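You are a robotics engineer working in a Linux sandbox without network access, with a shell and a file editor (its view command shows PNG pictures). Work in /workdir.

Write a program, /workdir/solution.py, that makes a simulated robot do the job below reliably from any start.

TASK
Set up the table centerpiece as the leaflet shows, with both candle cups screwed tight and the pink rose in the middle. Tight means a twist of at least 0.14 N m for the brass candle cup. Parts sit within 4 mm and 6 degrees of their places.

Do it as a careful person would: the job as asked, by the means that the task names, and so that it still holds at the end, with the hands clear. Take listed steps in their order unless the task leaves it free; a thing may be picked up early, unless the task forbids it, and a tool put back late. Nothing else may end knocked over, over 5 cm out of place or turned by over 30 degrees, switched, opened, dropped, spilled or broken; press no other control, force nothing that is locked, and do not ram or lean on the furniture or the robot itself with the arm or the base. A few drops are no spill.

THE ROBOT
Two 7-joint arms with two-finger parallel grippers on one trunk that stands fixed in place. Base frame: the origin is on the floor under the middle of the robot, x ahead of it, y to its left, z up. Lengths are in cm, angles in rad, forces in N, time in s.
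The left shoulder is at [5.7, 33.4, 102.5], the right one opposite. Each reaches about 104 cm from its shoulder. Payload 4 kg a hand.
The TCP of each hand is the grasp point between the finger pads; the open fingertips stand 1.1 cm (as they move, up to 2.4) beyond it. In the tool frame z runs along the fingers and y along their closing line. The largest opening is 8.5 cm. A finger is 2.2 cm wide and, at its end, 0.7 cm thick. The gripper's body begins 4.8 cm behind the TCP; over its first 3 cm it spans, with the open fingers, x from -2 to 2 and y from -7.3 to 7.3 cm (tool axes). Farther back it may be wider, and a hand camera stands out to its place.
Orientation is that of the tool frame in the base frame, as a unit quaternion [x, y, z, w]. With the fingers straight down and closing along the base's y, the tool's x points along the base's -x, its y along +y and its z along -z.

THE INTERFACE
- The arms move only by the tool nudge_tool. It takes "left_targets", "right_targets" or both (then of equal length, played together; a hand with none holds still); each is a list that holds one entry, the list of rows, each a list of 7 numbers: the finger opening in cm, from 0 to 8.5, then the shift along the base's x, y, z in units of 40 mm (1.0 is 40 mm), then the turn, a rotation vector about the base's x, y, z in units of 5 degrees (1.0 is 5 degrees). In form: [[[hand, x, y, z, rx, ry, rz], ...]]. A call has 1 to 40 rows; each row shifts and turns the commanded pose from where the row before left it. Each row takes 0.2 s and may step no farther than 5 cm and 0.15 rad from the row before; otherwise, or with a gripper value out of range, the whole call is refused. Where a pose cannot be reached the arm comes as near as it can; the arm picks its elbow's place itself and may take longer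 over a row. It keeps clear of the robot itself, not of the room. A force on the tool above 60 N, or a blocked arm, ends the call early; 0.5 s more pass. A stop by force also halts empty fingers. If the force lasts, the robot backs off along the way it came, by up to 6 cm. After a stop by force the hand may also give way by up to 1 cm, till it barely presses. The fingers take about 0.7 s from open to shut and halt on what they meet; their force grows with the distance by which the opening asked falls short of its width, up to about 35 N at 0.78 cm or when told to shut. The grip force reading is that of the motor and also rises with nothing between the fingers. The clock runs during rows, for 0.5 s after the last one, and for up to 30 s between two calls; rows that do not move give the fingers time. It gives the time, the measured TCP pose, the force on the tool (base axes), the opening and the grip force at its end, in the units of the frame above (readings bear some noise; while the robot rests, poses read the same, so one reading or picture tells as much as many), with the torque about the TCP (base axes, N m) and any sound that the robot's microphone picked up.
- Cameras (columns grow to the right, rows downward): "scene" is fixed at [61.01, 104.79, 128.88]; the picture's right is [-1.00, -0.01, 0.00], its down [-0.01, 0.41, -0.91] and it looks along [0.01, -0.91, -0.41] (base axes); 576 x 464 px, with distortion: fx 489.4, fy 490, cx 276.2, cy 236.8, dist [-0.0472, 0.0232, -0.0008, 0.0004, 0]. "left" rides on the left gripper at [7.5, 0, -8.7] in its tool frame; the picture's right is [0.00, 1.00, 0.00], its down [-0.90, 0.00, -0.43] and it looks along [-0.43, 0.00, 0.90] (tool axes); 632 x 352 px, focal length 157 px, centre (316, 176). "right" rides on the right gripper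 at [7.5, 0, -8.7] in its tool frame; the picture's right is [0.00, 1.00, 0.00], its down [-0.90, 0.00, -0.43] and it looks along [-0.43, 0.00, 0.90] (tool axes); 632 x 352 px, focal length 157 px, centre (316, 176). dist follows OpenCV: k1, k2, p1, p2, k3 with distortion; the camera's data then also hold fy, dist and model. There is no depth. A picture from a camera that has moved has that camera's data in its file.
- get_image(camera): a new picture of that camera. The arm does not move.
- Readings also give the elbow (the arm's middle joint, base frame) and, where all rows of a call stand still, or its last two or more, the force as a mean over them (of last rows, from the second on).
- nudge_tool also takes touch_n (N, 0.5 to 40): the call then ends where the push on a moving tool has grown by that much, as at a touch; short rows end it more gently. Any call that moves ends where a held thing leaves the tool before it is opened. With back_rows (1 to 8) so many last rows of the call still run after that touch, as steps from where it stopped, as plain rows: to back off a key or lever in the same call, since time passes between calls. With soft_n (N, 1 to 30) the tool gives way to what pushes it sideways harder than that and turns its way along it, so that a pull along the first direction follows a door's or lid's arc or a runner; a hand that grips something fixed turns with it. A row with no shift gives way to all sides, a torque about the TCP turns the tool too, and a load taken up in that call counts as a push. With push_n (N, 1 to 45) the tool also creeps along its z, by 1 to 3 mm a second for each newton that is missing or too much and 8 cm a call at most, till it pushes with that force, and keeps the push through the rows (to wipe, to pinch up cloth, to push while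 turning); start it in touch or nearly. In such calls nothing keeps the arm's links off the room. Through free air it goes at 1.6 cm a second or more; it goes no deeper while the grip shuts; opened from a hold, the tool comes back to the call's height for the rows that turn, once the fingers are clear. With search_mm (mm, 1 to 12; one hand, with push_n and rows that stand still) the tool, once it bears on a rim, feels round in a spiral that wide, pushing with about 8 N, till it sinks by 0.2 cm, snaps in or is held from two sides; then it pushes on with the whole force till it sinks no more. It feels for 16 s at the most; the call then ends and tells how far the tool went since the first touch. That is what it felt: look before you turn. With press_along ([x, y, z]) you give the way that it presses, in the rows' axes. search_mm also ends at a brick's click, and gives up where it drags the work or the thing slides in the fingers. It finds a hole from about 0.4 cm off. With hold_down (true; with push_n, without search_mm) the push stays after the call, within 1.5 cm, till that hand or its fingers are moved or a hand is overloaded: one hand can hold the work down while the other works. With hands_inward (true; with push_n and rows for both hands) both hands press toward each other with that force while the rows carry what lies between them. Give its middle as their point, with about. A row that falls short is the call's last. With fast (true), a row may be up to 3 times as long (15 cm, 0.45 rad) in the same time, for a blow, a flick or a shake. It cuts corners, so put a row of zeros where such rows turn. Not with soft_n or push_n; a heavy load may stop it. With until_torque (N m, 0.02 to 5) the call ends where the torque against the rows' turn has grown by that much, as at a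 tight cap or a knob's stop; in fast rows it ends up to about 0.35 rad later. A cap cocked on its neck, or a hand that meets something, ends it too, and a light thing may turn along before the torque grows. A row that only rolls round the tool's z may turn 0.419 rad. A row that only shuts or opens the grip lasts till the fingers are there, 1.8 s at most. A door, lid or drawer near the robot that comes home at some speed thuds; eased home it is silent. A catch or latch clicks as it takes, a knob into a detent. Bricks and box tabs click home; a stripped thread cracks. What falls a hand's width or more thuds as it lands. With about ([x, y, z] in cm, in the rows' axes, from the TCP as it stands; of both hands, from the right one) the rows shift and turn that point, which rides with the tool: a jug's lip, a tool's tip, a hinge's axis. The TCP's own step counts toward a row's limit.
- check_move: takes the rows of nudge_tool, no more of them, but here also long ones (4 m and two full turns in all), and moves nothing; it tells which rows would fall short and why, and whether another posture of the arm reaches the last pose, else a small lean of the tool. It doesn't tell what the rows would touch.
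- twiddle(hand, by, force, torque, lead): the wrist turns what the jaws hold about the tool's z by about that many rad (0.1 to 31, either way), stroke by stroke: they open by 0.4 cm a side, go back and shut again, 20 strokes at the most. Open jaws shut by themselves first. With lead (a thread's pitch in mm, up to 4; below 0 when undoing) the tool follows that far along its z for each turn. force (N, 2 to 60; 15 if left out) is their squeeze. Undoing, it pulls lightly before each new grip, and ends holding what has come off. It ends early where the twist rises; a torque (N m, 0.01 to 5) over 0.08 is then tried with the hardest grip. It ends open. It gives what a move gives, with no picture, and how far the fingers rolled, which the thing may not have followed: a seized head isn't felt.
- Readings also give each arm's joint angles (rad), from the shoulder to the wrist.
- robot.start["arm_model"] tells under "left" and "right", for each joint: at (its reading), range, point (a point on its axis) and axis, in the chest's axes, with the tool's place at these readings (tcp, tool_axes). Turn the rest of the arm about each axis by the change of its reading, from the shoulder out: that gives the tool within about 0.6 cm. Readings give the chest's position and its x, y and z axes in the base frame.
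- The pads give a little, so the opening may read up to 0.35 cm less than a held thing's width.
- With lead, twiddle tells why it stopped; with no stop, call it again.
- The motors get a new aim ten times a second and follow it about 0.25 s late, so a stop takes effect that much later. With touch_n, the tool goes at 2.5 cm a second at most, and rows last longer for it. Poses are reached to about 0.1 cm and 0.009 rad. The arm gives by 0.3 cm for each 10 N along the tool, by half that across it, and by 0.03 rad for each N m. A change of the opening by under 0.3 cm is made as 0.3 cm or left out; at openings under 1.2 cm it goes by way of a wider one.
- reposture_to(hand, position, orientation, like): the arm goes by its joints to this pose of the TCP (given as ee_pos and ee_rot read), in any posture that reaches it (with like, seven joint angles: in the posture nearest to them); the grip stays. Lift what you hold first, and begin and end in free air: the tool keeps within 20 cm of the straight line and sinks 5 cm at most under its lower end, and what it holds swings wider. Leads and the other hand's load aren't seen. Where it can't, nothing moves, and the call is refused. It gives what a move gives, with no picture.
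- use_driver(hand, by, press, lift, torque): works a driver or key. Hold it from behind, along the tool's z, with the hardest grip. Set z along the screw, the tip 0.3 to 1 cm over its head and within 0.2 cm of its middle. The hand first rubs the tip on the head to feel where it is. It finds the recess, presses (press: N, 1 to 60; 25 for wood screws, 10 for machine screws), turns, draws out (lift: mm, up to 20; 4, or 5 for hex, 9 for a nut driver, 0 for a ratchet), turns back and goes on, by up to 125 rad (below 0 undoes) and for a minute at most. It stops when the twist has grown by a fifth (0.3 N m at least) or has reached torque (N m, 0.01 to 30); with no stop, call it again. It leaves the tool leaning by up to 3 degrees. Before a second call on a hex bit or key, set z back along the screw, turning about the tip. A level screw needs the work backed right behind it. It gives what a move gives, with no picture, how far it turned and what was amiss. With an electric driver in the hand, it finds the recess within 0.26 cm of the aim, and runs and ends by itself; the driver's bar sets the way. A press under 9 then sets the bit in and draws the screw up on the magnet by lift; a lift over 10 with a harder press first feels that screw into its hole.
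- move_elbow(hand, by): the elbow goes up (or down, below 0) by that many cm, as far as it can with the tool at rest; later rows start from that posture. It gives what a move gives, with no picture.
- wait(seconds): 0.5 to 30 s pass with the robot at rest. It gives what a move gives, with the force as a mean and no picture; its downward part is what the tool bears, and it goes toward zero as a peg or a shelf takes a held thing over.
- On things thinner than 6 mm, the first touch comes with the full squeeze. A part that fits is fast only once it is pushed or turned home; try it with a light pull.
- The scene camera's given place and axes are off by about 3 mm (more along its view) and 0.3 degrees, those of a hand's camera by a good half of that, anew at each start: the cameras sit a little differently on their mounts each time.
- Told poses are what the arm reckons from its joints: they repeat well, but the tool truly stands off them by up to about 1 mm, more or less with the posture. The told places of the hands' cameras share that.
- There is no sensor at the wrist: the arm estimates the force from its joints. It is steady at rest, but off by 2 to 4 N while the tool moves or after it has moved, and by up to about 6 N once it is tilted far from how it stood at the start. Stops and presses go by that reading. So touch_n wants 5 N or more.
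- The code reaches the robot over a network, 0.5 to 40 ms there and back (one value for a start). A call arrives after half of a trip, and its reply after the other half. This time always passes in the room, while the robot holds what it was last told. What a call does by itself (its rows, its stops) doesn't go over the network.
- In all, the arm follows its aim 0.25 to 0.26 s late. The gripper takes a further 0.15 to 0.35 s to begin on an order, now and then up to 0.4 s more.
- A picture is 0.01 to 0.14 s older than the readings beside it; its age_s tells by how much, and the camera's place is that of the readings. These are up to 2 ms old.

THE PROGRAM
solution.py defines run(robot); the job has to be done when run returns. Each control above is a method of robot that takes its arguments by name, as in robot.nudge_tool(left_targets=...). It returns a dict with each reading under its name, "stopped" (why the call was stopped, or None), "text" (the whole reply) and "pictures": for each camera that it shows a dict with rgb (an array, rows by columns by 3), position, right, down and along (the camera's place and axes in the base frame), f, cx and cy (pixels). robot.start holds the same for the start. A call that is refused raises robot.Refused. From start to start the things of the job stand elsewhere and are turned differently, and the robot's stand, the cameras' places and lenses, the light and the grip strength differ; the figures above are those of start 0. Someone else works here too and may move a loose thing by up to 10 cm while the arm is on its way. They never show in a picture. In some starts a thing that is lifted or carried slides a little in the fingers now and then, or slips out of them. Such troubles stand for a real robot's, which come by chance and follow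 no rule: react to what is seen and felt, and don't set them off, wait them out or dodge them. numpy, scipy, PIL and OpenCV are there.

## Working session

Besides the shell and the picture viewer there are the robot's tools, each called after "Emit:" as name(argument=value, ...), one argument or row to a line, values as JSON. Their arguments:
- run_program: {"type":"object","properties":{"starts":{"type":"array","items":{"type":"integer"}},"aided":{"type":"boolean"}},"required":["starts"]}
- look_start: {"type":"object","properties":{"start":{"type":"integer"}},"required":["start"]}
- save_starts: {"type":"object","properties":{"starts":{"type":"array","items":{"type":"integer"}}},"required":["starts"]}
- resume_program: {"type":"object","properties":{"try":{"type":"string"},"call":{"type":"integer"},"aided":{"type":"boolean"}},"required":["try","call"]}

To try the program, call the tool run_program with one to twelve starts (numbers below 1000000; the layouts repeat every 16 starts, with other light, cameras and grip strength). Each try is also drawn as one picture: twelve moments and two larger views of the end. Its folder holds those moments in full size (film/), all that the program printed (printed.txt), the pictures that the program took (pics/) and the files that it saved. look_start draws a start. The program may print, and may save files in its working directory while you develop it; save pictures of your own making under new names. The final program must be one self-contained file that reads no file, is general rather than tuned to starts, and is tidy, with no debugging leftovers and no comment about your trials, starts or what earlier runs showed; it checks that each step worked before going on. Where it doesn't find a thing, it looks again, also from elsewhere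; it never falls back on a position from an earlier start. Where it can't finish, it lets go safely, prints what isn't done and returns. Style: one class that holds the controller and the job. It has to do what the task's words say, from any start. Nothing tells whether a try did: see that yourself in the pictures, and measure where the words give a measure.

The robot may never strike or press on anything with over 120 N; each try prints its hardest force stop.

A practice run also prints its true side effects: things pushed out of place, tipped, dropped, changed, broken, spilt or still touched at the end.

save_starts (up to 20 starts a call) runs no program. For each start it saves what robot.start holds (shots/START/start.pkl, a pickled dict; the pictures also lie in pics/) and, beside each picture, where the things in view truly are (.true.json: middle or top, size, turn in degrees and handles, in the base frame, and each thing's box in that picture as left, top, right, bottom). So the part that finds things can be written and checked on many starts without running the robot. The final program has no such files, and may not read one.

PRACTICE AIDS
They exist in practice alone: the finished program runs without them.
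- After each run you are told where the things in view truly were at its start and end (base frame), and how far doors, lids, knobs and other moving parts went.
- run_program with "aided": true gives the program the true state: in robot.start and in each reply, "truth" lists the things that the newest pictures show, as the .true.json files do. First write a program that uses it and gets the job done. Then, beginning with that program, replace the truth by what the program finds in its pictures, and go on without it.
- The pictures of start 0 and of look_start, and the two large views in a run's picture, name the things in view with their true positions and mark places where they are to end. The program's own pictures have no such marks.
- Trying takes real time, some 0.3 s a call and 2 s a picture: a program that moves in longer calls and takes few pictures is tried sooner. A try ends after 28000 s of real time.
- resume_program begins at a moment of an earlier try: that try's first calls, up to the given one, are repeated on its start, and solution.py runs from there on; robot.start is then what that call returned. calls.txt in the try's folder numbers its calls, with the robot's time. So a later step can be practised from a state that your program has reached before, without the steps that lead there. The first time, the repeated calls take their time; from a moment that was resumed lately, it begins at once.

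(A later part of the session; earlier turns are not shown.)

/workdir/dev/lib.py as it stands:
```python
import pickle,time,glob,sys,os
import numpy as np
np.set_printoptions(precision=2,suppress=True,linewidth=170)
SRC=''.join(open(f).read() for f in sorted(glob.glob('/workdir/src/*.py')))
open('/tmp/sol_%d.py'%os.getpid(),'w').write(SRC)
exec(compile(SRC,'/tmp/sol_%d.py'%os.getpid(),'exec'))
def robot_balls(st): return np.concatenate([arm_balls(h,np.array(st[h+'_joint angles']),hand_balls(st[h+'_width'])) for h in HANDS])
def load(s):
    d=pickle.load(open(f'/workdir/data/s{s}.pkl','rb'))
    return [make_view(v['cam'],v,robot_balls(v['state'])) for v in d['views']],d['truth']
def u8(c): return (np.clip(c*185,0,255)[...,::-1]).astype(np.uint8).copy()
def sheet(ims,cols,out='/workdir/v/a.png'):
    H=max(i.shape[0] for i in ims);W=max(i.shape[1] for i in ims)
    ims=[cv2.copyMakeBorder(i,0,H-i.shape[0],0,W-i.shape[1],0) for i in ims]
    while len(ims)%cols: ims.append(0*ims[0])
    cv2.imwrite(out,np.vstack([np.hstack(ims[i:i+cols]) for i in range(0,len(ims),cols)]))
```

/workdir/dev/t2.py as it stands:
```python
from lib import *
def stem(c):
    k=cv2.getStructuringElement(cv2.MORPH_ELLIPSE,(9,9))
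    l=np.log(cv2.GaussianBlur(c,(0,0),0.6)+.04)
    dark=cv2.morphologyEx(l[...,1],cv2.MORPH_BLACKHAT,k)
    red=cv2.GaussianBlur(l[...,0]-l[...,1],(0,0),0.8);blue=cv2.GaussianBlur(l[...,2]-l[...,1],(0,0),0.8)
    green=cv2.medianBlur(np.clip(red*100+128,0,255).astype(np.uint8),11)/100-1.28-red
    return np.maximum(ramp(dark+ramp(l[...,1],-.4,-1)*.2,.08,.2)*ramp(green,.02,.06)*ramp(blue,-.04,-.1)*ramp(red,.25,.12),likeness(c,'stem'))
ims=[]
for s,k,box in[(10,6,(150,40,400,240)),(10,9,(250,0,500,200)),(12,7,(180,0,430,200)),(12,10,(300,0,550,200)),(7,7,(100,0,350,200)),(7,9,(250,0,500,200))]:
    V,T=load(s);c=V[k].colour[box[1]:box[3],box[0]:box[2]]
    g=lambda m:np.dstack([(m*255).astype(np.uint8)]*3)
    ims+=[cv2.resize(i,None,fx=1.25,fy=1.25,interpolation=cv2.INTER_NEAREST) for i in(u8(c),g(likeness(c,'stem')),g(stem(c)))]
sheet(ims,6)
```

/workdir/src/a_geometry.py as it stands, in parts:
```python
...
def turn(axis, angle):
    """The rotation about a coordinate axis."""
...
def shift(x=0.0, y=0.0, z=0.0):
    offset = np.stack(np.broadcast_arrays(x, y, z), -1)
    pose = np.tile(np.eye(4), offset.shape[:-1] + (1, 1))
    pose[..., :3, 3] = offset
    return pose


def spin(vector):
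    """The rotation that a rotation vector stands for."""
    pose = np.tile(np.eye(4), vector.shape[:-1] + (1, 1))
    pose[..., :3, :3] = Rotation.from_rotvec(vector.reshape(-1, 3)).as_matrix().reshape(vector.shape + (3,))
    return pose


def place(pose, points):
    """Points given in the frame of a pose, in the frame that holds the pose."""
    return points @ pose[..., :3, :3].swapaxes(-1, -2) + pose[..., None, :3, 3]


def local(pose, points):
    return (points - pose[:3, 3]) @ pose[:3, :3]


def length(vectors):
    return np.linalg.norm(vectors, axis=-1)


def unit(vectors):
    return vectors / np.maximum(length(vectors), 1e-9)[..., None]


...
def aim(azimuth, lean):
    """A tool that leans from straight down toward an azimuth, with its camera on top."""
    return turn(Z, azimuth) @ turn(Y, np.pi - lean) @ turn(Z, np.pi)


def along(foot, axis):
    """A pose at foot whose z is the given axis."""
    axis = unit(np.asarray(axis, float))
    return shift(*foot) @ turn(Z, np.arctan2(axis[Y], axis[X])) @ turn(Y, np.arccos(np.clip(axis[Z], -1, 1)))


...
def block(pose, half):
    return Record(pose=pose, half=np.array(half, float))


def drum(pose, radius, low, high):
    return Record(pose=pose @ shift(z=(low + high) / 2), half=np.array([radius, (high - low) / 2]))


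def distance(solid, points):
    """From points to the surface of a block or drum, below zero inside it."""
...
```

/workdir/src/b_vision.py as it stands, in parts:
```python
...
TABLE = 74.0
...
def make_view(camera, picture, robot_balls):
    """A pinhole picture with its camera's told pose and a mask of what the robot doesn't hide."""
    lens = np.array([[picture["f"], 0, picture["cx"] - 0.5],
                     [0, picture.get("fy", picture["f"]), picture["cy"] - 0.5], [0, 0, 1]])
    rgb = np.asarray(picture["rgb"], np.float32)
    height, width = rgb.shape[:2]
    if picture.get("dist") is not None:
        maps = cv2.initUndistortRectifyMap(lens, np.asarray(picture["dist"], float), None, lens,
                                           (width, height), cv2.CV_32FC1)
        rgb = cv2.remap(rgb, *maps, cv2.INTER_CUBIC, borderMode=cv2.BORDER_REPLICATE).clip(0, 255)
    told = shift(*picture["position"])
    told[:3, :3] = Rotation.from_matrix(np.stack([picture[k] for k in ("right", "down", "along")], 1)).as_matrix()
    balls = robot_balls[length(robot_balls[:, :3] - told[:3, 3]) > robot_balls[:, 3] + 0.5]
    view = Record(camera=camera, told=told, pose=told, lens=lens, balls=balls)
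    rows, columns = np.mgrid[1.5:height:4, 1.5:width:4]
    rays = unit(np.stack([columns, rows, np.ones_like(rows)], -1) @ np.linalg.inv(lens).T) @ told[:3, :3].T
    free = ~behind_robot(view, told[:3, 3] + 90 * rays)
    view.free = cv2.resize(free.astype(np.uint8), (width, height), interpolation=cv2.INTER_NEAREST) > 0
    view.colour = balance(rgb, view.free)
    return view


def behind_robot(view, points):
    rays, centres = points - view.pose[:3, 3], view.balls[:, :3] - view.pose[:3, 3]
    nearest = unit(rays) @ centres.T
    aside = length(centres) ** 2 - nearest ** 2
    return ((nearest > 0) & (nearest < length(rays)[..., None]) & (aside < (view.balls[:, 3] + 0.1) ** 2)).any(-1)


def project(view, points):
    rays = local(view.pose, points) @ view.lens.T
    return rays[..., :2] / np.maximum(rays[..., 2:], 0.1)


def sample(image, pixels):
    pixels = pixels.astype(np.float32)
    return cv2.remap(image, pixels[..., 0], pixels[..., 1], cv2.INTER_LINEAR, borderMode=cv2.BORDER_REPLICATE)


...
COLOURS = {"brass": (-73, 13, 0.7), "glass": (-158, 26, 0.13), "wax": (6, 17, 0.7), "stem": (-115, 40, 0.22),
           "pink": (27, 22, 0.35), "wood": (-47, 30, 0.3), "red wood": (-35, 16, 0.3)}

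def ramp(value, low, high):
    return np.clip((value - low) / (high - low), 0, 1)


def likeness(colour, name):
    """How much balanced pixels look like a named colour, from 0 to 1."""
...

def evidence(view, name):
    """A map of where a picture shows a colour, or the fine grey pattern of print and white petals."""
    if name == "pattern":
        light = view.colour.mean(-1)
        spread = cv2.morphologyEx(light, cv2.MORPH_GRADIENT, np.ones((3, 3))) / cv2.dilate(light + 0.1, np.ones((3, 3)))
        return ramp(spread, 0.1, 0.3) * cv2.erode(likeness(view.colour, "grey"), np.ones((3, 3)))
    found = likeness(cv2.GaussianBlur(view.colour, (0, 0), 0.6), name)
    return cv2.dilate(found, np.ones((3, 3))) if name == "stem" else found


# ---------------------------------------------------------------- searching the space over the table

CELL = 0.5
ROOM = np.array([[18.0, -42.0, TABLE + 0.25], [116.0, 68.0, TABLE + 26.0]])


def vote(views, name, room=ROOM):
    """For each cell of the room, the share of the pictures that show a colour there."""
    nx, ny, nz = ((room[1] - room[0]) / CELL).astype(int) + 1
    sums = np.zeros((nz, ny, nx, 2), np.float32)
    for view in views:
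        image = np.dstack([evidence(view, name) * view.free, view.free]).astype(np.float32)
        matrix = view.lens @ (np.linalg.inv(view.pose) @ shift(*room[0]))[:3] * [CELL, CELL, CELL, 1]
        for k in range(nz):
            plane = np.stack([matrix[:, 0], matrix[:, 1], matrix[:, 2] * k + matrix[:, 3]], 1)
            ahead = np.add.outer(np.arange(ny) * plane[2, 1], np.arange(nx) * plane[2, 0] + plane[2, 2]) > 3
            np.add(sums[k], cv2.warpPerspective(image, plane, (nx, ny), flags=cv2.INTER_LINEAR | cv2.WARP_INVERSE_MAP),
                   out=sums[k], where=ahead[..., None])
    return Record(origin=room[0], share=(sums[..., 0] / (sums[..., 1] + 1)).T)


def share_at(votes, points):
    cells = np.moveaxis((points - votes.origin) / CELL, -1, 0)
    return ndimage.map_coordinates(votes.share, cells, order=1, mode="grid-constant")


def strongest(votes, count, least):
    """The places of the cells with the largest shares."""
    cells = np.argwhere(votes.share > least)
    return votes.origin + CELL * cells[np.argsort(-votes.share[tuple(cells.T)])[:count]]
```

View /workdir/v/a.png

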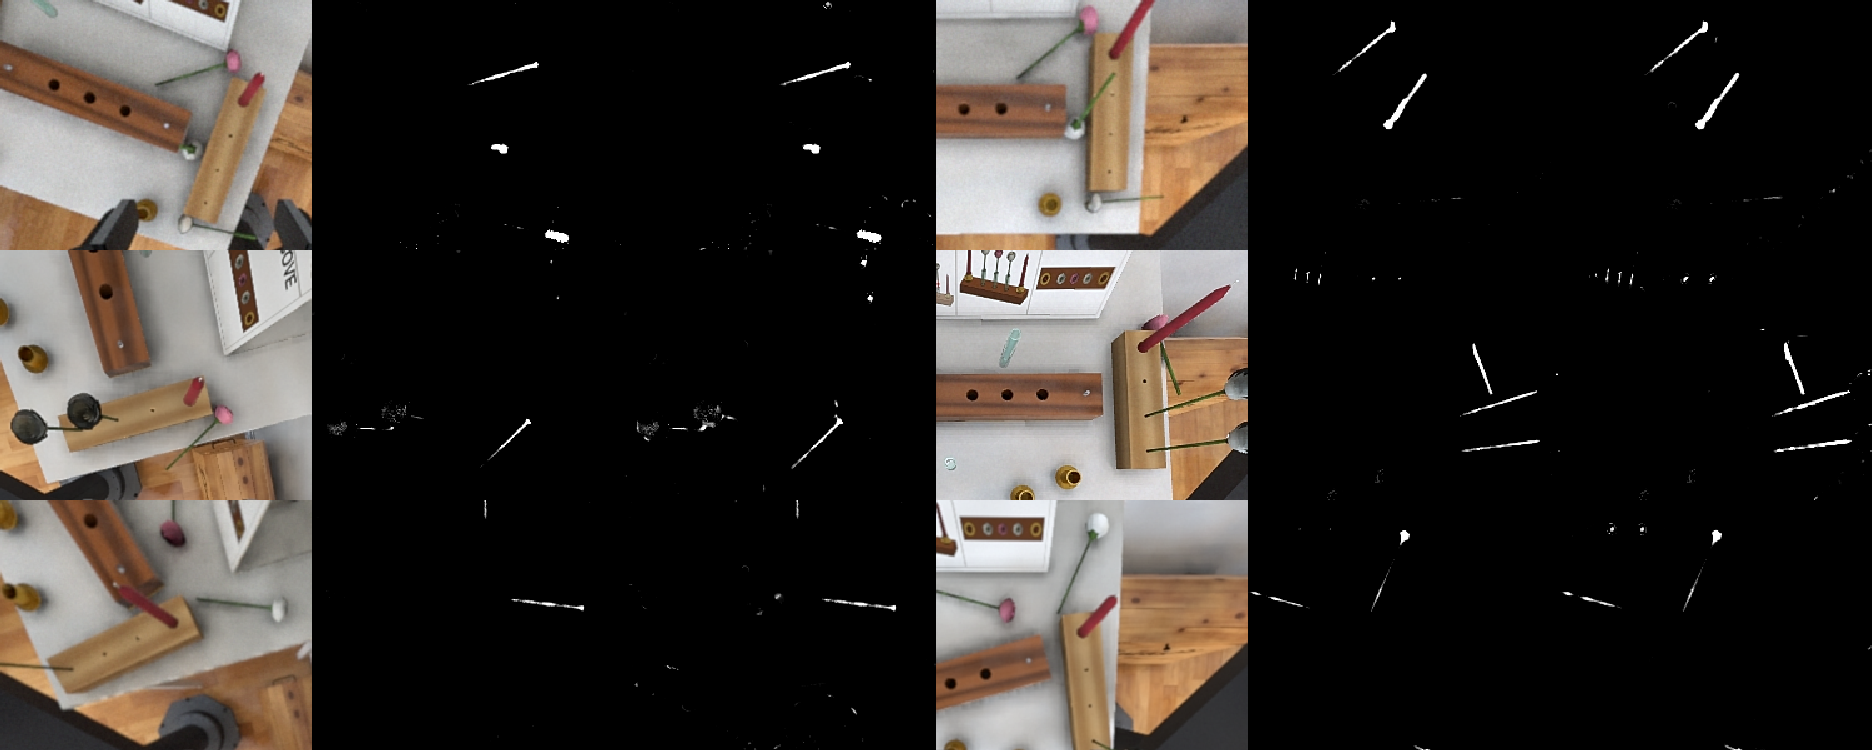

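```bash
cd /workdir && python - <<'EOF'
s=open('dev/t2.py').read()
a=s.index('def stem');b=s.index('ims=[]')
s=s[:a]+'''def stem(c):
    k=cv2.getStructuringElement(cv2.MORPH_ELLIPSE,(7,7))
    l=np.log(cv2.GaussianBlur(c,(0,0),0.7)+.04)
    dark=cv2.morphologyEx(l[...,0],cv2.MORPH_BLACKHAT,k)
    red=cv2.GaussianBlur(l[...,0]-l[...,1],(0,0),0.7);blue=cv2.GaussianBlur(l[...,2]-l[...,1],(0,0),0.7)
    green=cv2.morphologyEx(red,cv2.MORPH_BLACKHAT,k)
    return np.maximum(ramp(dark,.1,.22)*ramp(green,.012,.035)*ramp(blue,-.02,-.07),likeness(c,'stem'))
'''+s[b:]
open('dev/t2.py','w').write(s)
EOF
cd dev && python t2.py
```

```text
(no output)
```

View /workdir/v/a.png

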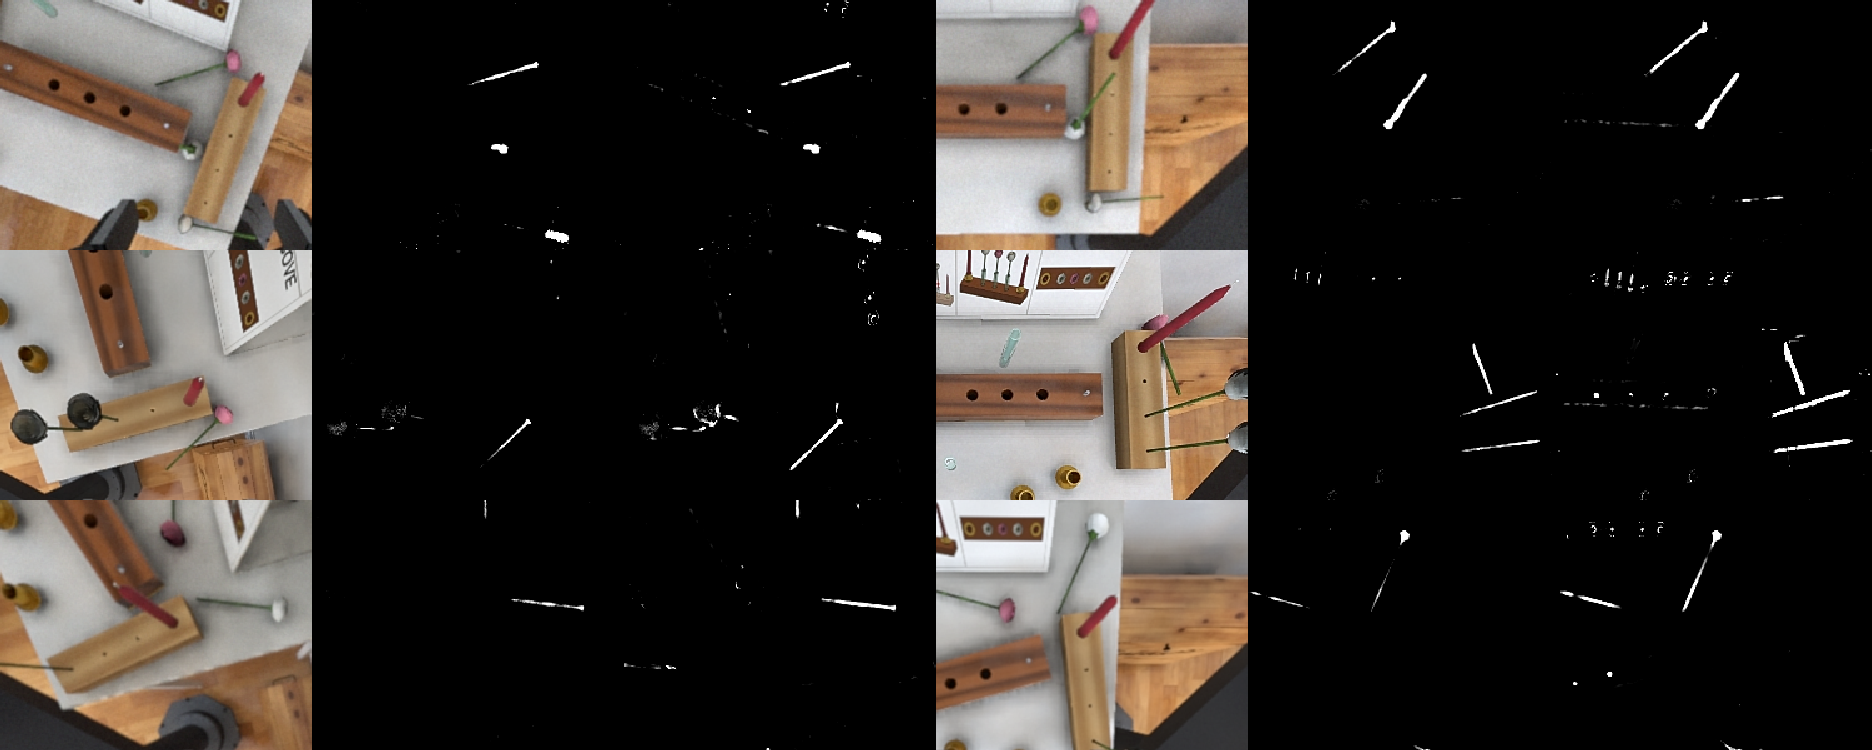

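```bash
cd /workdir && cat > dev/t4.py <<'EOF'
from lib import *
ims=[]
for s in (1,7,10,11):
    V,T=load(s);V=V[1:]
    t=[t for t in T if 'leaf' in t['name']][0];M=shift(*t['centre'][:2],TABLE)@turn(Z,np.radians(t['yaw']))
    P=local(M,strongest(vote(V,'pattern'),20000,0.68));print(len(P))
    for a,b in((0,2),(1,2)):
        im=np.zeros((240,480,3),np.uint8)
        for p in P: cv2.circle(im,(int(240+p[a]*8),int(230-p[b]*8)),1,(255,255,255),-1)
        for e in((21,) if a==0 else (9.65,)):
            for sg in(1,-1): cv2.line(im,(int(240+sg*e*8),0),(int(240+sg*e*8),240),(0,0,255))
        ims.append(im)
    Q=P[(abs(P[:,0])<21)&(abs(P[:,1])<10)&(P[:,2]>2)]
    for _ in range(4):
        c=np.polyfit(Q[:,2],Q[:,1],1);r=abs(Q[:,1]-np.polyval(c,Q[:,2]));Q=Q[r<np.percentile(r,80)]
    print(c)
sheet(ims,4)
EOF
cd dev && python t4.py
```

```text
947
[ 0.48 -8.71]
1319
[ 0.6  -9.98]
809
[  0.62 -10.4 ]
1419
[ 0.54 -9.38]
```

View /workdir/v/a.png

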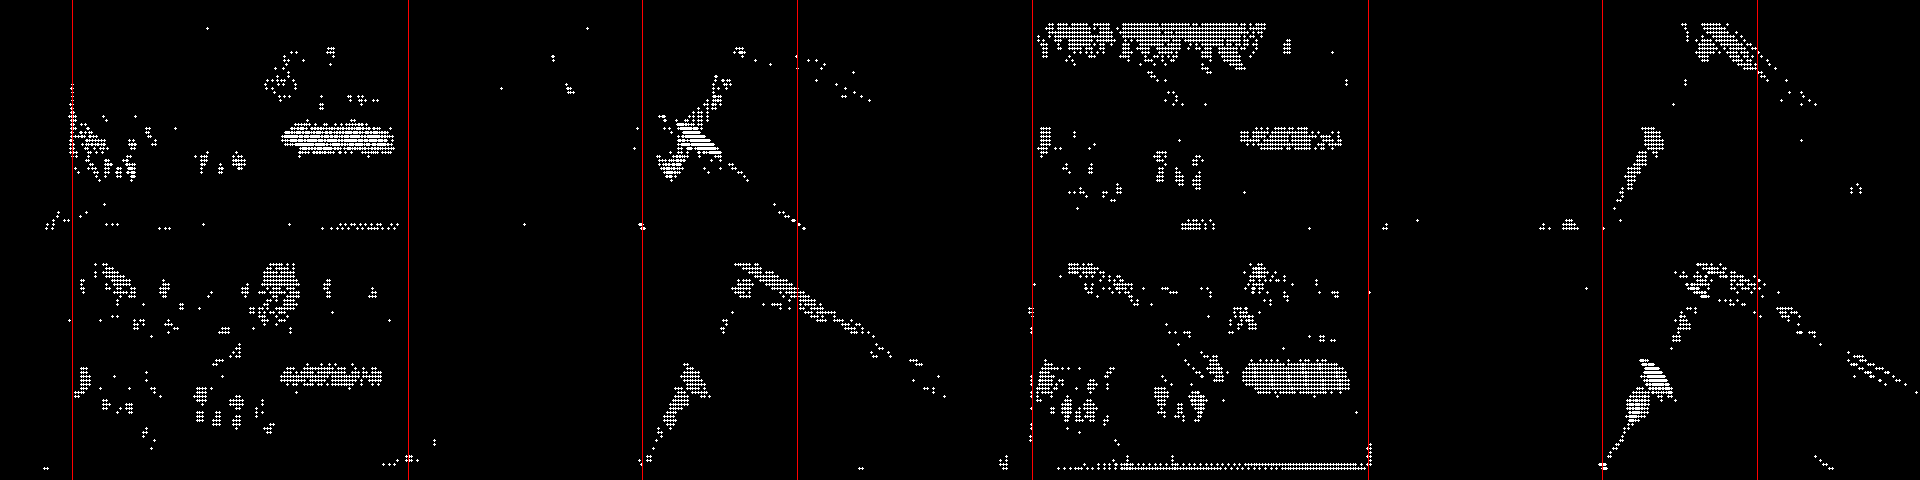

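```bash
cd /workdir && cat > dev/t4.py <<'EOF'
from lib import *
import cam
ims=[]
for s,k in ((10,0),(12,12),(15,12),(14,0)):
    V,T=load(s)
    t=[t for t in T if 'leaf' in t['name']][0];M=shift(*t['centre'][:2],TABLE)@turn(Z,np.radians(t['yaw']))
    x,z=np.meshgrid(np.arange(-24,24,.06),np.arange(28,-2,-.06))
    i=u8(sample(V[k].colour,project(V[k],place(M,np.stack([x,-9.65+z*.51,z],-1)))))
    for a in range(-20,21,5):
        for b in range(0,27,5): cv2.circle(i,(int((a+24)/.06),int((28-b)/.06)),2,(255,0,255),-1)
    ims.append(i)
sheet(ims,2)
EOF
cd dev && python t4.py
```

```text
(no output)
```

View /workdir/v/a.png

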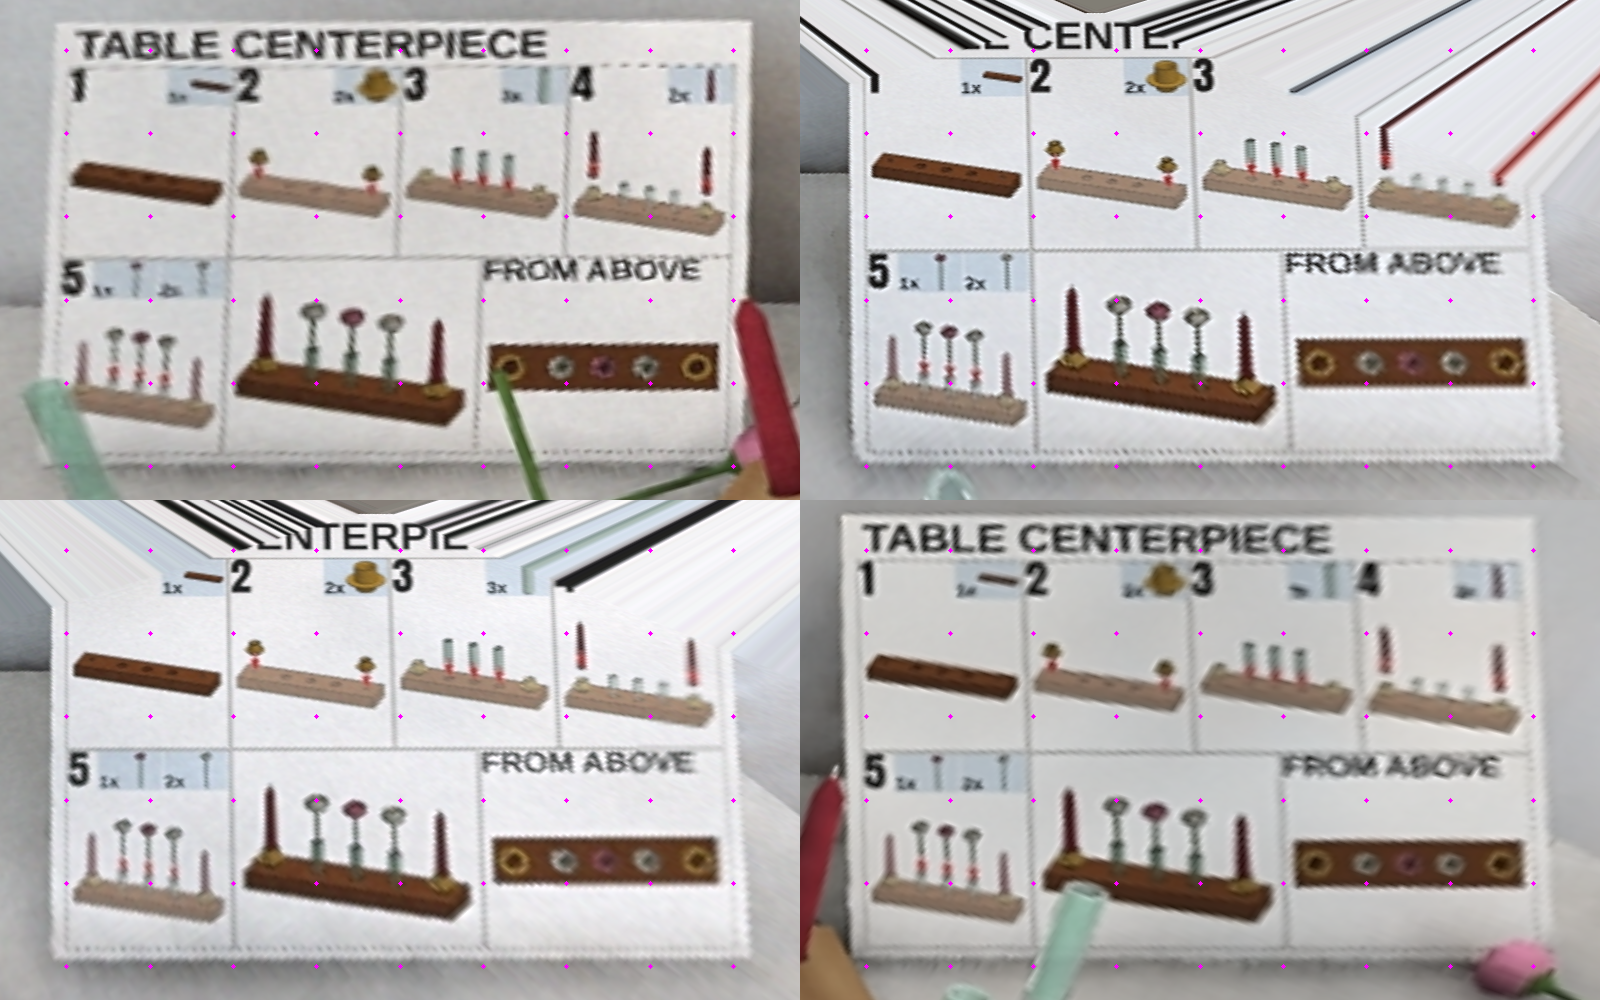

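```bash
cd /workdir && python - <<'EOF'
s=open('src/b_vision.py').read()
a=s.index('def evidence');b=s.index('# ---------------------------------------------------------------- searching')
s=s[:a]+'''def evidence(view, name):
    """A map of where a picture shows a colour, or the fine grey pattern of white petals."""
    if name not in view.maps:
        smooth, square = cv2.GaussianBlur(view.colour, (0, 0), 0.6), np.ones((3, 3))
        if name == "petals":
            spread = cv2.morphologyEx(np.log(smooth[..., 1] + 0.1), cv2.MORPH_GRADIENT, square)
            found = np.maximum(ramp(spread, 0.06, 0.2), ramp(smooth[..., 1], 0.7, 0.5))
            found = np.maximum(found * likeness(smooth, "grey"), likeness(smooth, "pink"))
        else:
            found = likeness(smooth, name)
        if name == "stem":
            # From afar a stem is a thin dark line that has lost most of its green.
            logs, disc = np.log(smooth + 0.04), cv2.getStructuringElement(cv2.MORPH_ELLIPSE, (7, 7))
            darker = cv2.morphologyEx(logs[..., 0], cv2.MORPH_BLACKHAT, disc)
            greener = cv2.morphologyEx(cv2.blur(logs[..., 0] - logs[..., 1], (2, 2)), cv2.MORPH_BLACKHAT, disc)
            found = np.maximum(found, ramp(darker, 0.12, 0.3) * (0.45 + 0.55 * ramp(greener, 0.012, 0.04)))
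        view.maps[name] = found.astype(np.float32)
    return view.maps[name]


'''+s[b:]
s=s.replace("lens=lens, balls=balls)","lens=lens, balls=balls, maps={})")
s=s.replace("""        image = np.dstack([evidence(view, name) * view.free, view.free]).astype(np.float32)
""","""        found = cv2.dilate(evidence(view, name), np.ones((3, 3))) if name == "stem" else evidence(view, name)
        image = np.dstack([found * view.free, view.free]).astype(np.float32)
""")
s=s.replace(''', "red wood": (-35, 16, 0.3)}''','}')
a=s.index('def strongest')
s=s[:a]+'''def best_places(votes, inside, outside, count):
    """Poses on the table at which the inside points of a template have votes and the outside points none."""
    margin = 60
    share = np.pad(np.moveaxis(votes.share, Z, 0), ((0, 0), (margin, margin), (margin, margin)))
    nx, ny = votes.share.shape[:2]
    yaws = np.radians(np.arange(-90, 270, 3))
    scores = np.zeros((len(yaws), nx, ny), np.float32)
    for score, yaw in zip(scores, yaws):
        for points, sign in ((inside, 1), (outside, -1)):
            cells = np.round((place(turn(Z, yaw), points) + [0, 0, TABLE - votes.origin[Z]]) / CELL).astype(int)
            for i, j, k in cells + [margin, margin, 0]:
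                score += share[k, i:i + nx, j:j + ny] * (sign / len(points))
    found = []
    for _ in range(count):
        k, i, j = np.unravel_index(scores.argmax(), scores.shape)
        found.append((shift(*votes.origin[:2] + CELL * np.array([i, j]), TABLE) @ turn(Z, yaws[k]), scores[k, i, j]))
        scores[:, max(i - 30, 0):i + 30, max(j - 30, 0):j + 30] = -1
    return found


def erase(votes, solid, margin):
    reach = length(solid.half) + margin
    low = np.maximum((solid.pose[:3, 3] - reach - votes.origin) / CELL, 0).astype(int)
    high = np.maximum((solid.pose[:3, 3] + reach - votes.origin) / CELL + 2, 0).astype(int)
    part = votes.share[low[X]:high[X], low[Y]:high[Y], low[Z]:high[Z]]
    centres = votes.origin + CELL * (np.moveaxis(np.indices(part.shape), 0, -1) + low)
    part[distance(solid, centres) < margin] = 0


def best_rod(votes, size, girth, lying):
    """The middle, the direction and the mean share of the straight piece with the most votes."""
    cells = np.argwhere(votes.share > max(0.15, 0.5 * votes.share.max()))
    if not len(cells):
        return None, None, 0.0
    seeds = votes.origin + CELL * cells[np.argsort(-votes.share[tuple(cells.T)])[:2400]]
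    seeds = seeds[::len(seeds) // 400 + 1]
    axes = [np.array([0.0, 0.0, 1.0])]
    if lying:
        axes += [aim(*np.radians([azimuth, lean]))[:3, Z] for azimuth in range(0, 180, 6) for lean in range(69, 112, 7)]
    axes = np.array(axes)

    def score(middles, directions):
        steps = np.linspace(-size / 2, size / 2, 11)[:, None]
        points = middles[:, None, None] + directions[None, :, None] * steps
        if girth:
            points = (points[..., ::5, None, :] + ring(girth, 0, 8)).reshape(points.shape[:2] + (-1, 3))
        return share_at(votes, points).mean(-1)

    scores = score(seeds, axes)
    seed, axis = np.unravel_index(scores.argmax(), scores.shape)
    near = np.array(list(itertools.product((-0.5, -0.25, 0, 0.25, 0.5), repeat=3)))
    middles = (seeds[seed] + near + np.arange(-3, 3.1, 0.5)[:, None, None] * axes[axis]).reshape(-1, 3)
    directions = unit(axes[axis] + 0.12 * near[::3]) if axis else axes[:1]
    scores = score(middles, directions)
    middle, direction = np.unravel_index(scores.argmax(), scores.shape)
    return middles[middle], directions[direction], scores.max()


# ---------------------------------------------------------------- the things and their shapes


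def ring(radius, height, count=20):
    angles = np.arange(count) * 2 * np.pi / count
    return np.stack([radius * np.cos(angles), radius * np.sin(angles), np.full(count, height)], -1)


def lathe(*profile):
    return np.concatenate([ring(radius, height) for radius, height in profile])


def grid(xs, ys, zs):
    return np.array(list(itertools.product(xs, ys, zs)), float)


BOARD = 3.6
BOARDS = {"base": (19.0, 4.25), "rack": (14.0, 3.5)}
HOLES, STUDS = (-7.0, 0.0, 7.0), (-15.5, 15.5)
LEAFLET_SHEET = shift(0, -9.6, 0) @ turn(X, np.radians(-27))

# Convex pieces whose outlines show in a picture, each with its colour.
OUTLINES = {
    "base": [("wood", grid((-19, 19), (-4.25, 4.25), (0, BOARD)))]
    + [("dark", ring(1.2, BOARD) + [x, 0, 0]) for x in HOLES],
    "rack": [("wood", grid((-14, 14), (-3.5, 3.5), (0, BOARD)))],
    "cup": [("brass", lathe((2.5, 1.15), (2.5, 1.3))), ("brass", lathe((1.485, 1.3), (1.485, 3.65))),
            ("dark", ring(1.1, 3.65))],
    "tube": [("glass", lathe((1.1, 0), (1.1, 8.8)))],
    "candle": [("wax", lathe((1.05, 0), (0.98, 6), (0.88, 10), (0.75, 13.3), (0.1, 15)))],
    "rose": [("stem", lathe((0.275, 0), (0.275, 14.4)))],
}

# For each kind of part: how many there are, its colour, the stretch of its axis that shows that colour,
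# and the drums (radius, from, to) that cover it.
PARTS = {
    "cup": Record(count=2, colour="brass", shows=(1.0, 3.0), drums=((1.5, 0, 3.7), (2.5, 1.1, 1.35))),
    "tube": Record(count=3, colour="glass", shows=(0.5, 8.5), drums=((1.1, 0, 8.8),)),
    "candle": Record(count=2, colour="wax", shows=(2.5, 14.5), drums=((1.05, 0, 15.3),)),
    "rose": Record(count=3, colour="stem", shows=(1.0, 14.5), drums=((0.3, 0, 14.6), (2.1, 14.6, 17.6))),
}
ROSE_HEAD = 16.1


def solids_of(thing):
    if thing.kind in PARTS:
        return [drum(thing.pose, *size) for size in PARTS[thing.kind].drums]
    if thing.kind == "leaflet":
        return [block(thing.pose @ LEAFLET_SHEET @ shift(0, 0.2, 15), (21.8, 1.0, 15.5)),
                block(thing.pose @ shift(0, 6, 10), (21.8, 4.5, 10)), block(thing.pose @ shift(z=1), (21.8, 9.6, 1))]
    return [block(thing.pose @ shift(z=BOARD / 2), (*BOARDS[thing.kind], BOARD / 2))]


def find_furnishings(views):
    """The base, the two racks and the leaflet, roughly, each with a score."""
    votes, found = vote(views, "wood"), []
    for kind, count in (("base", 1), ("rack", 2)):
        long, wide = BOARDS[kind]
        inside = grid(np.linspace(0.8 - long, long - 0.8, 8), (0.8 - wide, wide - 0.8), [BOARD - 0.3])
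        outside = np.concatenate([grid(np.linspace(-long, long, 6), (-wide - 1.2, wide + 1.2), [BOARD + 0.3]),
                                  grid((-long - 1.2, long + 1.2), (-2, 0, 2), [BOARD + 0.3])])
        for pose, score in best_places(votes, inside, outside, count):
            found.append(Record(kind=kind, pose=pose, score=score))
            erase(votes, solids_of(found[-1])[0], 0.5)
    # The drawings of the wooden base on the leaflet, each from one end to the other, across and up the sheet.
    drawings = [((-19, 19.9), (-11.3, 18.8)), ((-9.3, 19.1), (-1.3, 18)), ((0.6, 19.1), (8.5, 18)),
                ((-8.5, 5.7), (3.3, 4)), ((6.3, 8), (18.8, 8)), ((6.3, 5.8), (18.8, 5.8))]
    printed = np.concatenate([np.linspace((a[0], 0, a[1]), (b[0], 0, b[1]), 4) for a, b in drawings])
    blank = np.concatenate([printed[:12] - [0, 0, 2.8], printed[12:16] - [0, 0, 2.6], printed[16:20] + [0, 0, 2.5]])
    pose, score = best_places(votes, place(LEAFLET_SHEET, printed), place(LEAFLET_SHEET, blank), 1)[0]
    return found + [Record(kind="leaflet", pose=pose, score=score)]


def seen_share(views, name, points):
    """The mean evidence for a colour at some points, over the pictures that show them."""
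    total, count = 0.0, 0
    for view in views:
        pixels = project(view, points)
        shown = in_picture(view, pixels) & ~behind_robot(view, points)
        total += sample(evidence(view, name), pixels[None])[0] @ shown
        count += shown.sum()
    return total / (count + 1)


def in_picture(view, pixels, margin=2):
    return ((pixels > margin) & (pixels < np.array(view.free.shape[::-1]) - 1 - margin)).all(-1)


def head_points(pose):
    return place(pose, np.concatenate([ring(1.3, ROSE_HEAD + 0.5, 8), ring(0.9, ROSE_HEAD - 0.5, 6)]))


def find_parts(views, kind, count, solids, room=ROOM):
    """The likeliest places of parts of one kind outside the given solids, roughly, each with a score."""
    part, found = PARTS[kind], []
    votes = vote(views, part.colour, room)
    for solid in solids:
        erase(votes, solid, 0.3)
    for _ in range(count):
        middle, axis, score = best_rod(votes, np.ptp(part.shows), 1.5 * (kind == "cup"), kind != "cup")
        if middle is None:
            break
        poses = [along(middle - way * np.mean(part.shows), way) for way in (axis, -axis)]
        if kind == "rose":
            poses.sort(key=lambda pose: -seen_share(views, "petals", head_points(pose)) - 0.1 * np.tanh(10 * pose[Z, Z]))
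        found.append(Record(kind=kind, pose=poses[0], score=score))
        erase(votes, drum(poses[0], part.drums[0][0], -2.5, part.drums[-1][2] + 1), 1.6 if kind == "cup" else 1.1)
    return found


# ---------------------------------------------------------------- fitting outlines to edges


def contour(view, thing):
    """Points on a thing's outline in a picture, with their outward normals and their pieces' colours."""
    hulls = []
    for colour, corners in OUTLINES[thing.kind]:
        corners = place(thing.pose, corners)
        facing = colour != "dark" or unit(view.pose[:3, 3] - corners[0]) @ thing.pose[:3, Z] > 0.6
        if facing and local(view.pose, corners)[:, Z].min() > 1.5:
            corners = corners[cv2.convexHull(project(view, corners).astype(np.float32), returnPoints=False)[:, 0]]
            corners = np.concatenate([corners, corners[:1]])
            pixels = project(view, corners)
            sides = np.diff(pixels, axis=0)
            hulls.append((colour, corners, pixels, unit(sides[:, ::-1] * [1, -1])))
    for colour, corners, pixels, normals in hulls:
        run = np.concatenate([[0], np.cumsum(length(np.diff(corners, axis=0)))])
        count = int(np.clip(length(np.diff(pixels, axis=0)).sum() / 2, 8, 120))
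        spots = (np.arange(count) + 0.5) * run[-1] / count
        points = np.stack([np.interp(spots, run, column) for column in corners.T], -1)
        outer = np.ones(count, bool)
        for other_colour, _, other_pixels, other_normals in hulls:
            if other_colour == colour and other_pixels is not pixels:
                outer &= ((project(view, points)[:, None] - other_pixels[:-1]) * other_normals).sum(-1).max(-1) > 0.7
        yield colour, points[outer], normals[np.searchsorted(run, spots) - 1][outer]


def edges(view, thing, solids, reach):
    """For each visible outline point: the point, its normal, the pixels from it to the edge, and a weight."""
    found = [np.zeros((0, 7))]
    for colour, points, normals in contour(view, thing):
        pixels = project(view, points)
        shown = in_picture(view, pixels, 4) & ~behind_robot(view, points)
        sight = points[:, None] + unit(view.pose[:3, 3] - points)[:, None] * np.geomspace(0.5, 16, 12)[:, None]
        for solid in solids:
            if length(solid.pose[:3, 3] - thing.pose[:3, 3]) < length(solid.half) + 30:
                shown &= distance(solid, sight).min(-1) > 0
        if not shown.any():
            continue
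        points, normals, pixels = points[shown], normals[shown], pixels[shown]
        steps = np.arange(-reach - 3, reach + 3.1, 0.5)
        line = pixels[:, None] + normals[:, None] * steps[:, None]
        colours, like = sample(view.colour, line), sample(evidence(view, colour), line)
        change = length(colours[:, 7:-5] - colours[:, 5:-7])
        gate = np.maximum(like[:, 2:-10], like[:, 4:-8]) - np.minimum(like[:, 9:-3], like[:, 12:])
        if colour == "stem":
            change *= colours[:, 7:-5, 0] > colours[:, 5:-7, 0]
        steps = steps[6:-6]
        peak = (change * ramp(gate, 0.1, 0.6) / (1 + (steps / reach) ** 2)).argmax(-1)[:, None]
        top = np.take_along_axis(change, peak, 1)
        around = np.maximum(change - 0.5 * top, 0) * (np.abs(steps - steps[peak]) < 1.6) + 1e-9 * (steps == steps[peak])
        weights = ramp(np.take_along_axis(gate, peak, 1), 0.1, 0.5) * ramp(top, 0.02, 0.08)
        found.append(np.column_stack([points, normals, around @ steps / around.sum(-1), weights]))
    return np.concatenate(found)


def nudged(pose, change):
    return pose @ shift(*change[:3]) @ spin(change[3:])


def refine(things, views, solids, slacks, reaches=(5, 3, 2, 2), mounts=None):
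    """Moves things till their outlines lie on the pictures' edges, and notes how much of each outline does.

    A slack is (frame, six spreads): how far that thing may shift along and turn about that frame's axes.
    With mounts (camera: six spreads) the cameras' places are corrected too, and the corrections returned.
    """
    cameras = list(mounts or {})
    spreads = np.concatenate([spread for _, spread in slacks] + [mounts[camera] for camera in cameras])
    changes = np.zeros((len(things) + len(cameras), 6))
    holds = [np.linalg.inv(frame) @ thing.pose for thing, (frame, _) in zip(things, slacks)]
    for reach in reaches:
        normal, pull = np.diag(1 / spreads ** 2), -changes.ravel() / spreads ** 2
        for i, thing in enumerate(things):
            others = [solid for owner, solid in solids if owner is not thing]
            thing.matched = thing.shown = 0.0
            for view in views:
                found = edges(view, thing, others, reach)
                points, offsets = found[:, :3], found[:, 5]
                rays = local(view.pose, points)
                across = found[:, 3:5] * np.diag(view.lens)[:2] / rays[:, 2:]
                slope = np.column_stack([across, -(across * rays[:, :2]).sum(-1) / rays[:, Z]]) @ view.pose[:3, :3].T
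                movers = [(i, nudged(slacks[i][0], changes[i]), 1)]
                if view.camera in cameras:
                    movers.append((len(things) + cameras.index(view.camera), view.pose, -1))
                rates = np.zeros((len(points), len(changes), 6))
                for k, frame, sign in movers:
                    rates[:, k] = sign * np.hstack([slope @ frame[:3, :3],
                                                    np.cross(points - frame[:3, 3], slope) @ frame[:3, :3]])
                rates = rates.reshape(len(points), changes.size)
                weights = 0.5 * found[:, 6] / (1 + (offsets / (0.4 * reach)) ** 2) ** 2
                normal += rates.T @ (weights[:, None] * rates)
                pull += rates.T @ (weights * offsets)
                thing.matched += found[:, 6] @ (np.abs(offsets) < 1.2)
                thing.shown += len(points)
        changes += np.linalg.solve(normal, pull).reshape(-1, 6)
        doubts = np.sqrt(np.diag(np.linalg.inv(normal))).reshape(-1, 6)
        for thing, (frame, _), hold, change, doubt in zip(things, slacks, holds, changes, doubts):
            thing.pose, thing.doubt = nudged(frame, change) @ hold, doubt
            thing.support = thing.matched / max(thing.shown, 1)
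        corrections = {camera: nudged(np.eye(4), change) for camera, change in zip(cameras, changes[len(things):])}
        for view in views:
            if view.camera in corrections:
                view.pose = view.told @ corrections[view.camera]
    return corrections
'''
open('src/b_vision.py','w').write(s)
EOF
cat > dev/t5.py <<'EOF'
from lib import *
NAMES={'cup':'cup','tube':'tube','candle':'taper','rose':'silk','base':'base','rack':'holder','leaflet':'leaf'}
MID={'cup':1.85,'tube':4.4,'candle':7.5,'rose':8.8,'base':2.25,'rack':1.8,'leaflet':13.25}
def err(t,T):
    c=place(t.pose,np.array([[0,0,MID[t.kind]]]))[0]
    u=min([u for u in T if NAMES[t.kind] in u['name']],key=lambda u:length(c-u['centre']))
    if t.kind in PARTS: a=np.degrees(np.arccos(np.clip(t.pose[2,2],-1,1)))-u['tilt']
    else: a=(np.degrees(np.arctan2(t.pose[1,0],t.pose[0,0]))-u['yaw']+45)%90-45
    return np.r_[c-u['centre'],a]
if __name__=='__main__':
  for s in map(int,sys.argv[1:]):
    V,T=load(s);V=V[1:];t0=time.time()
    F=find_furnishings(V);S=[x for f in F for x in solids_of(f)]
    out=[f'{f.kind} {f.score:.2f} {length(err(f,T)[:3]):.1f}/{err(f,T)[3]:.0f}' for f in F]
    for k in PARTS:
        P=find_parts(V,k,PARTS[k].count+1,S)
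        out.append(k+' '+' '.join(f'{p.score:.2f}({length(err(p,T)[:3]):.1f}/{err(p,T)[3]:.0f})' for p in P))
    print(s,'%.0fs'%(time.time()-t0),' | '.join(out),flush=True)
EOF
cd dev && (OMP_NUM_THREADS=1 python t5.py 0 1 2 3 4 5 6 7 > /tmp/o1 & OMP_NUM_THREADS=1 python t5.py 8 9 10 11 12 13 14 15 > /tmp/o2; wait; cat /tmp/o1 /tmp/o2)
```

```text
0 6s base 0.76 0.2/1 | rack 0.70 0.8/0 | rack 0.65 0.6/2 | leaflet 0.54 0.5/-0 | cup 0.78(0.7/0) 0.76(0.7/0) 0.45(2.5/0) | tube 0.82(0.3/0) 0.71(0.5/0) 0.70(0.3/0) 0.34(2.7/0) | candle 0.83(0.6/0) 0.79(0.6/0) 0.30(2.3/0) | rose 0.83(0.3/0) 0.82(0.7/-2) 0.62(2.7/-1) 0.48(55.2/-12)
1 5s base 0.76 0.3/0 | rack 0.73 0.5/-1 | rack 0.63 0.6/-1 | leaflet 0.62 0.6/-2 | cup 0.78(0.7/0) 0.73(0.8/0) 0.39(2.8/0) | tube 0.85(0.8/0) 0.84(0.3/0) 0.79(0.5/0) 0.42(2.2/0) | candle 0.84(0.8/0) 0.82(0.6/0) 0.39(2.7/0) | rose 0.91(0.2/-2) 0.90(0.5/2) 0.70(1.9/-2) 0.69(2.7/-1)
2 5s base 0.69 0.3/0 | rack 0.72 0.6/1 | rack 0.71 0.2/0 | leaflet 0.50 0.9/-1 | cup 0.79(0.2/0) 0.75(0.3/0) 0.39(3.2/0) | tube 0.76(0.5/0) 0.72(0.6/0) 0.66(0.6/0) 0.47(1.8/0) | candle 0.88(0.6/0) 0.84(0.6/0) 0.32(2.5/0) | rose 0.78(0.4/-2) 0.74(0.4/4) 0.64(0.3/-1) 0.45(50.6/3)
3 5s base 0.65 0.2/2 | rack 0.70 0.8/0 | rack 0.70 0.8/0 | leaflet 0.60 0.1/-1 | cup 0.80(0.7/0) 0.79(0.8/0) 0.43(2.7/0) | tube 0.74(0.5/0) 0.73(0.3/0) 0.65(0.2/0) 0.52(2.2/0) | candle 0.87(0.6/0) 0.83(0.6/0) 0.31(2.3/0) | rose 0.86(0.4/-1) 0.85(0.4/3) 0.70(0.8/2) 0.57(1.7/6)
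4 5s base 0.77 0.3/0 | rack 0.67 0.6/-1 | rack 0.64 0.4/2 | leaflet 0.54 0.4/0 | cup 0.73(0.7/0) 0.72(0.7/0) 0.44(3.1/0) | tube 0.84(0.3/0) 0.75(0.3/0) 0.74(0.3/0) 0.39(3.1/0) | candle 0.84(0.6/0) 0.81(0.7/0) 0.37(2.4/0) | rose 0.83(0.3/-1) 0.88(0.4/-1) 0.71(2.7/-1) 0.53(48.7/63)
5 5s base 0.64 0.1/0 | rack 0.72 0.3/1 | rack 0.65 0.1/-1 | leaflet 0.46 0.4/0 | cup 0.80(0.7/0) 0.77(0.3/0) 0.42(2.5/0) | tube 0.78(0.4/0) 0.79(0.5/0) 0.69(0.4/0) 0.43(2.6/0) | candle 0.85(0.5/0) 0.83(0.6/0) 0.35(2.6/0) | rose 0.74(0.4/3) 0.74(0.3/1) 0.61(2.7/-1) 0.54(1.7/2)
6 5s base 0.66 0.5/1 | rack 0.72 0.3/1 | rack 0.70 0.6/-1 | leaflet 0.61 0.6/0 | cup 0.80(0.7/0) 0.80(0.7/0) 0.40(2.4/0) | tube 0.84(0.7/0) 0.72(0.5/0) 0.77(0.2/0) 0.35(2.7/0) | candle 0.82(0.7/0) 0.81(0.6/0) 0.42(36.3/86) | rose 0.87(0.5/-2) 0.87(0.9/3) 0.84(0.2/2) 0.50(2.2/-3)
7 5s base 0.76 0.2/-1 | rack 0.72 0.6/0 | rack 0.65 0.4/-2 | leaflet 0.42 0.4/0 | cup 0.76(0.3/0) 0.74(0.7/0) 0.43(2.6/0) | tube 0.76(0.3/0) 0.75(0.3/0) 0.75(0.2/0) 0.29(2.2/0) | candle 0.81(0.6/0) 0.82(0.7/0) 0.32(2.5/0) | rose 0.76(0.1/2) 0.70(0.3/0) 0.54(2.7/-1) 0.41(1.6/6)
8 6s base 0.72 0.1/1 | rack 0.75 0.6/0 | rack 0.66 0.8/1 | leaflet 0.56 0.6/-2 | cup 0.79(0.4/0) 0.78(0.4/0) 0.36(2.9/0) | tube 0.86(0.3/0) 0.80(0.3/0) 0.77(0.3/0) 0.33(2.1/0) | candle 0.86(0.6/0) 0.82(0.6/0) 0.30(2.4/0) | rose 0.79(0.2/2) 0.66(2.7/-1) 0.63(2.9/-1) 0.49(35.4/80)
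9 5s base 0.67 0.5/0 | rack 0.71 0.5/2 | rack 0.60 0.1/0 | leaflet 0.54 0.1/-1 | cup 0.78(0.8/0) 0.72(0.8/0) 0.37(2.6/0) | tube 0.73(0.4/0) 0.73(0.4/0) 0.72(0.4/0) 0.39(3.1/0) | candle 0.84(0.6/0) 0.77(0.6/0) 0.40(5.0/0) | rose 0.84(0.4/-3) 0.81(0.2/3) 0.66(2.7/-1) 0.52(43.2/-5)
10 5s base 0.73 0.3/0 | rack 0.73 0.7/0 | rack 0.67 0.4/0 | leaflet 0.51 0.5/0 | cup 0.72(0.7/0) 0.71(0.7/0) 0.40(2.8/0) | tube 0.81(0.3/0) 0.71(0.3/0) 0.70(0.3/0) 0.47(53.4/107) | candle 0.82(0.8/0) 0.80(0.6/0) 0.30(2.1/0) | rose 0.87(0.6/0) 0.75(0.2/-1) 0.62(0.6/2) 0.63(1.3/0)
11 5s base 0.64 0.1/0 | rack 0.73 0.4/0 | rack 0.69 0.7/0 | leaflet 0.62 0.3/-1 | cup 0.79(0.7/0) 0.77(0.8/0) 0.44(3.0/0) | tube 0.65(0.3/0) 0.63(0.3/0) 0.60(0.3/0) 0.35(2.2/0) | candle 0.85(0.6/0) 0.84(0.6/0) 0.29(2.6/0) | rose 0.87(0.3/-1) 0.79(0.5/2) 0.64(2.7/-1) 0.55(1.7/-1)
12 5s base 0.74 0.3/0 | rack 0.76 0.6/0 | rack 0.68 0.9/0 | leaflet 0.64 0.2/0 | cup 0.79(0.8/0) 0.79(0.4/0) 0.41(2.4/0) | tube 0.85(0.3/0) 0.81(0.3/0) 0.77(0.4/0) 0.35(2.4/0) | candle 0.86(0.8/0) 0.87(0.6/0) 0.31(3.1/0) | rose 0.69(2.9/-1) 0.67(2.9/-1) 0.64(0.3/8) 0.48(61.9/-2)
13 5s base 0.75 0.2/0 | rack 0.72 0.1/-2 | rack 0.71 0.3/-1 | leaflet 0.55 0.3/1 | cup 0.74(0.7/0) 0.75(0.7/0) 0.37(2.3/0) | tube 0.85(0.2/0) 0.83(0.3/0) 0.82(0.3/0) 0.37(38.3/87) | candle 0.81(0.6/0) 0.85(0.6/0) 0.26(2.9/0) | rose 0.75(0.5/-1) 0.68(0.3/4) 0.58(2.7/-1) 0.51(60.9/-16)
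14 5s base 0.77 0.1/0 | rack 0.68 0.3/2 | rack 0.62 0.1/-1 | leaflet 0.61 0.3/0 | cup 0.80(0.7/0) 0.72(0.7/0) 0.38(2.5/0) | tube 0.83(0.3/0) 0.72(0.3/0) 0.72(0.3/0) 0.36(2.8/0) | candle 0.84(0.7/0) 0.83(0.6/0) 0.33(2.4/0) | rose 0.89(0.3/1) 0.73(0.6/-1) 0.69(2.7/-1) 0.46(47.6/-13)
15 5s base 0.71 0.4/0 | rack 0.73 0.6/0 | rack 0.63 0.4/0 | leaflet 0.57 0.3/0 | cup 0.78(0.7/0) 0.74(0.2/0) 0.38(2.4/0) | tube 0.81(0.3/0) 0.77(0.4/0) 0.78(0.4/0) 0.36(2.5/0) | candle 0.82(0.7/0) 0.81(0.6/0) 0.34(2.3/0) | rose 0.65(2.7/-1) 0.61(3.2/-1) 0.60(1.0/15) 0.54(52.0/107)
```

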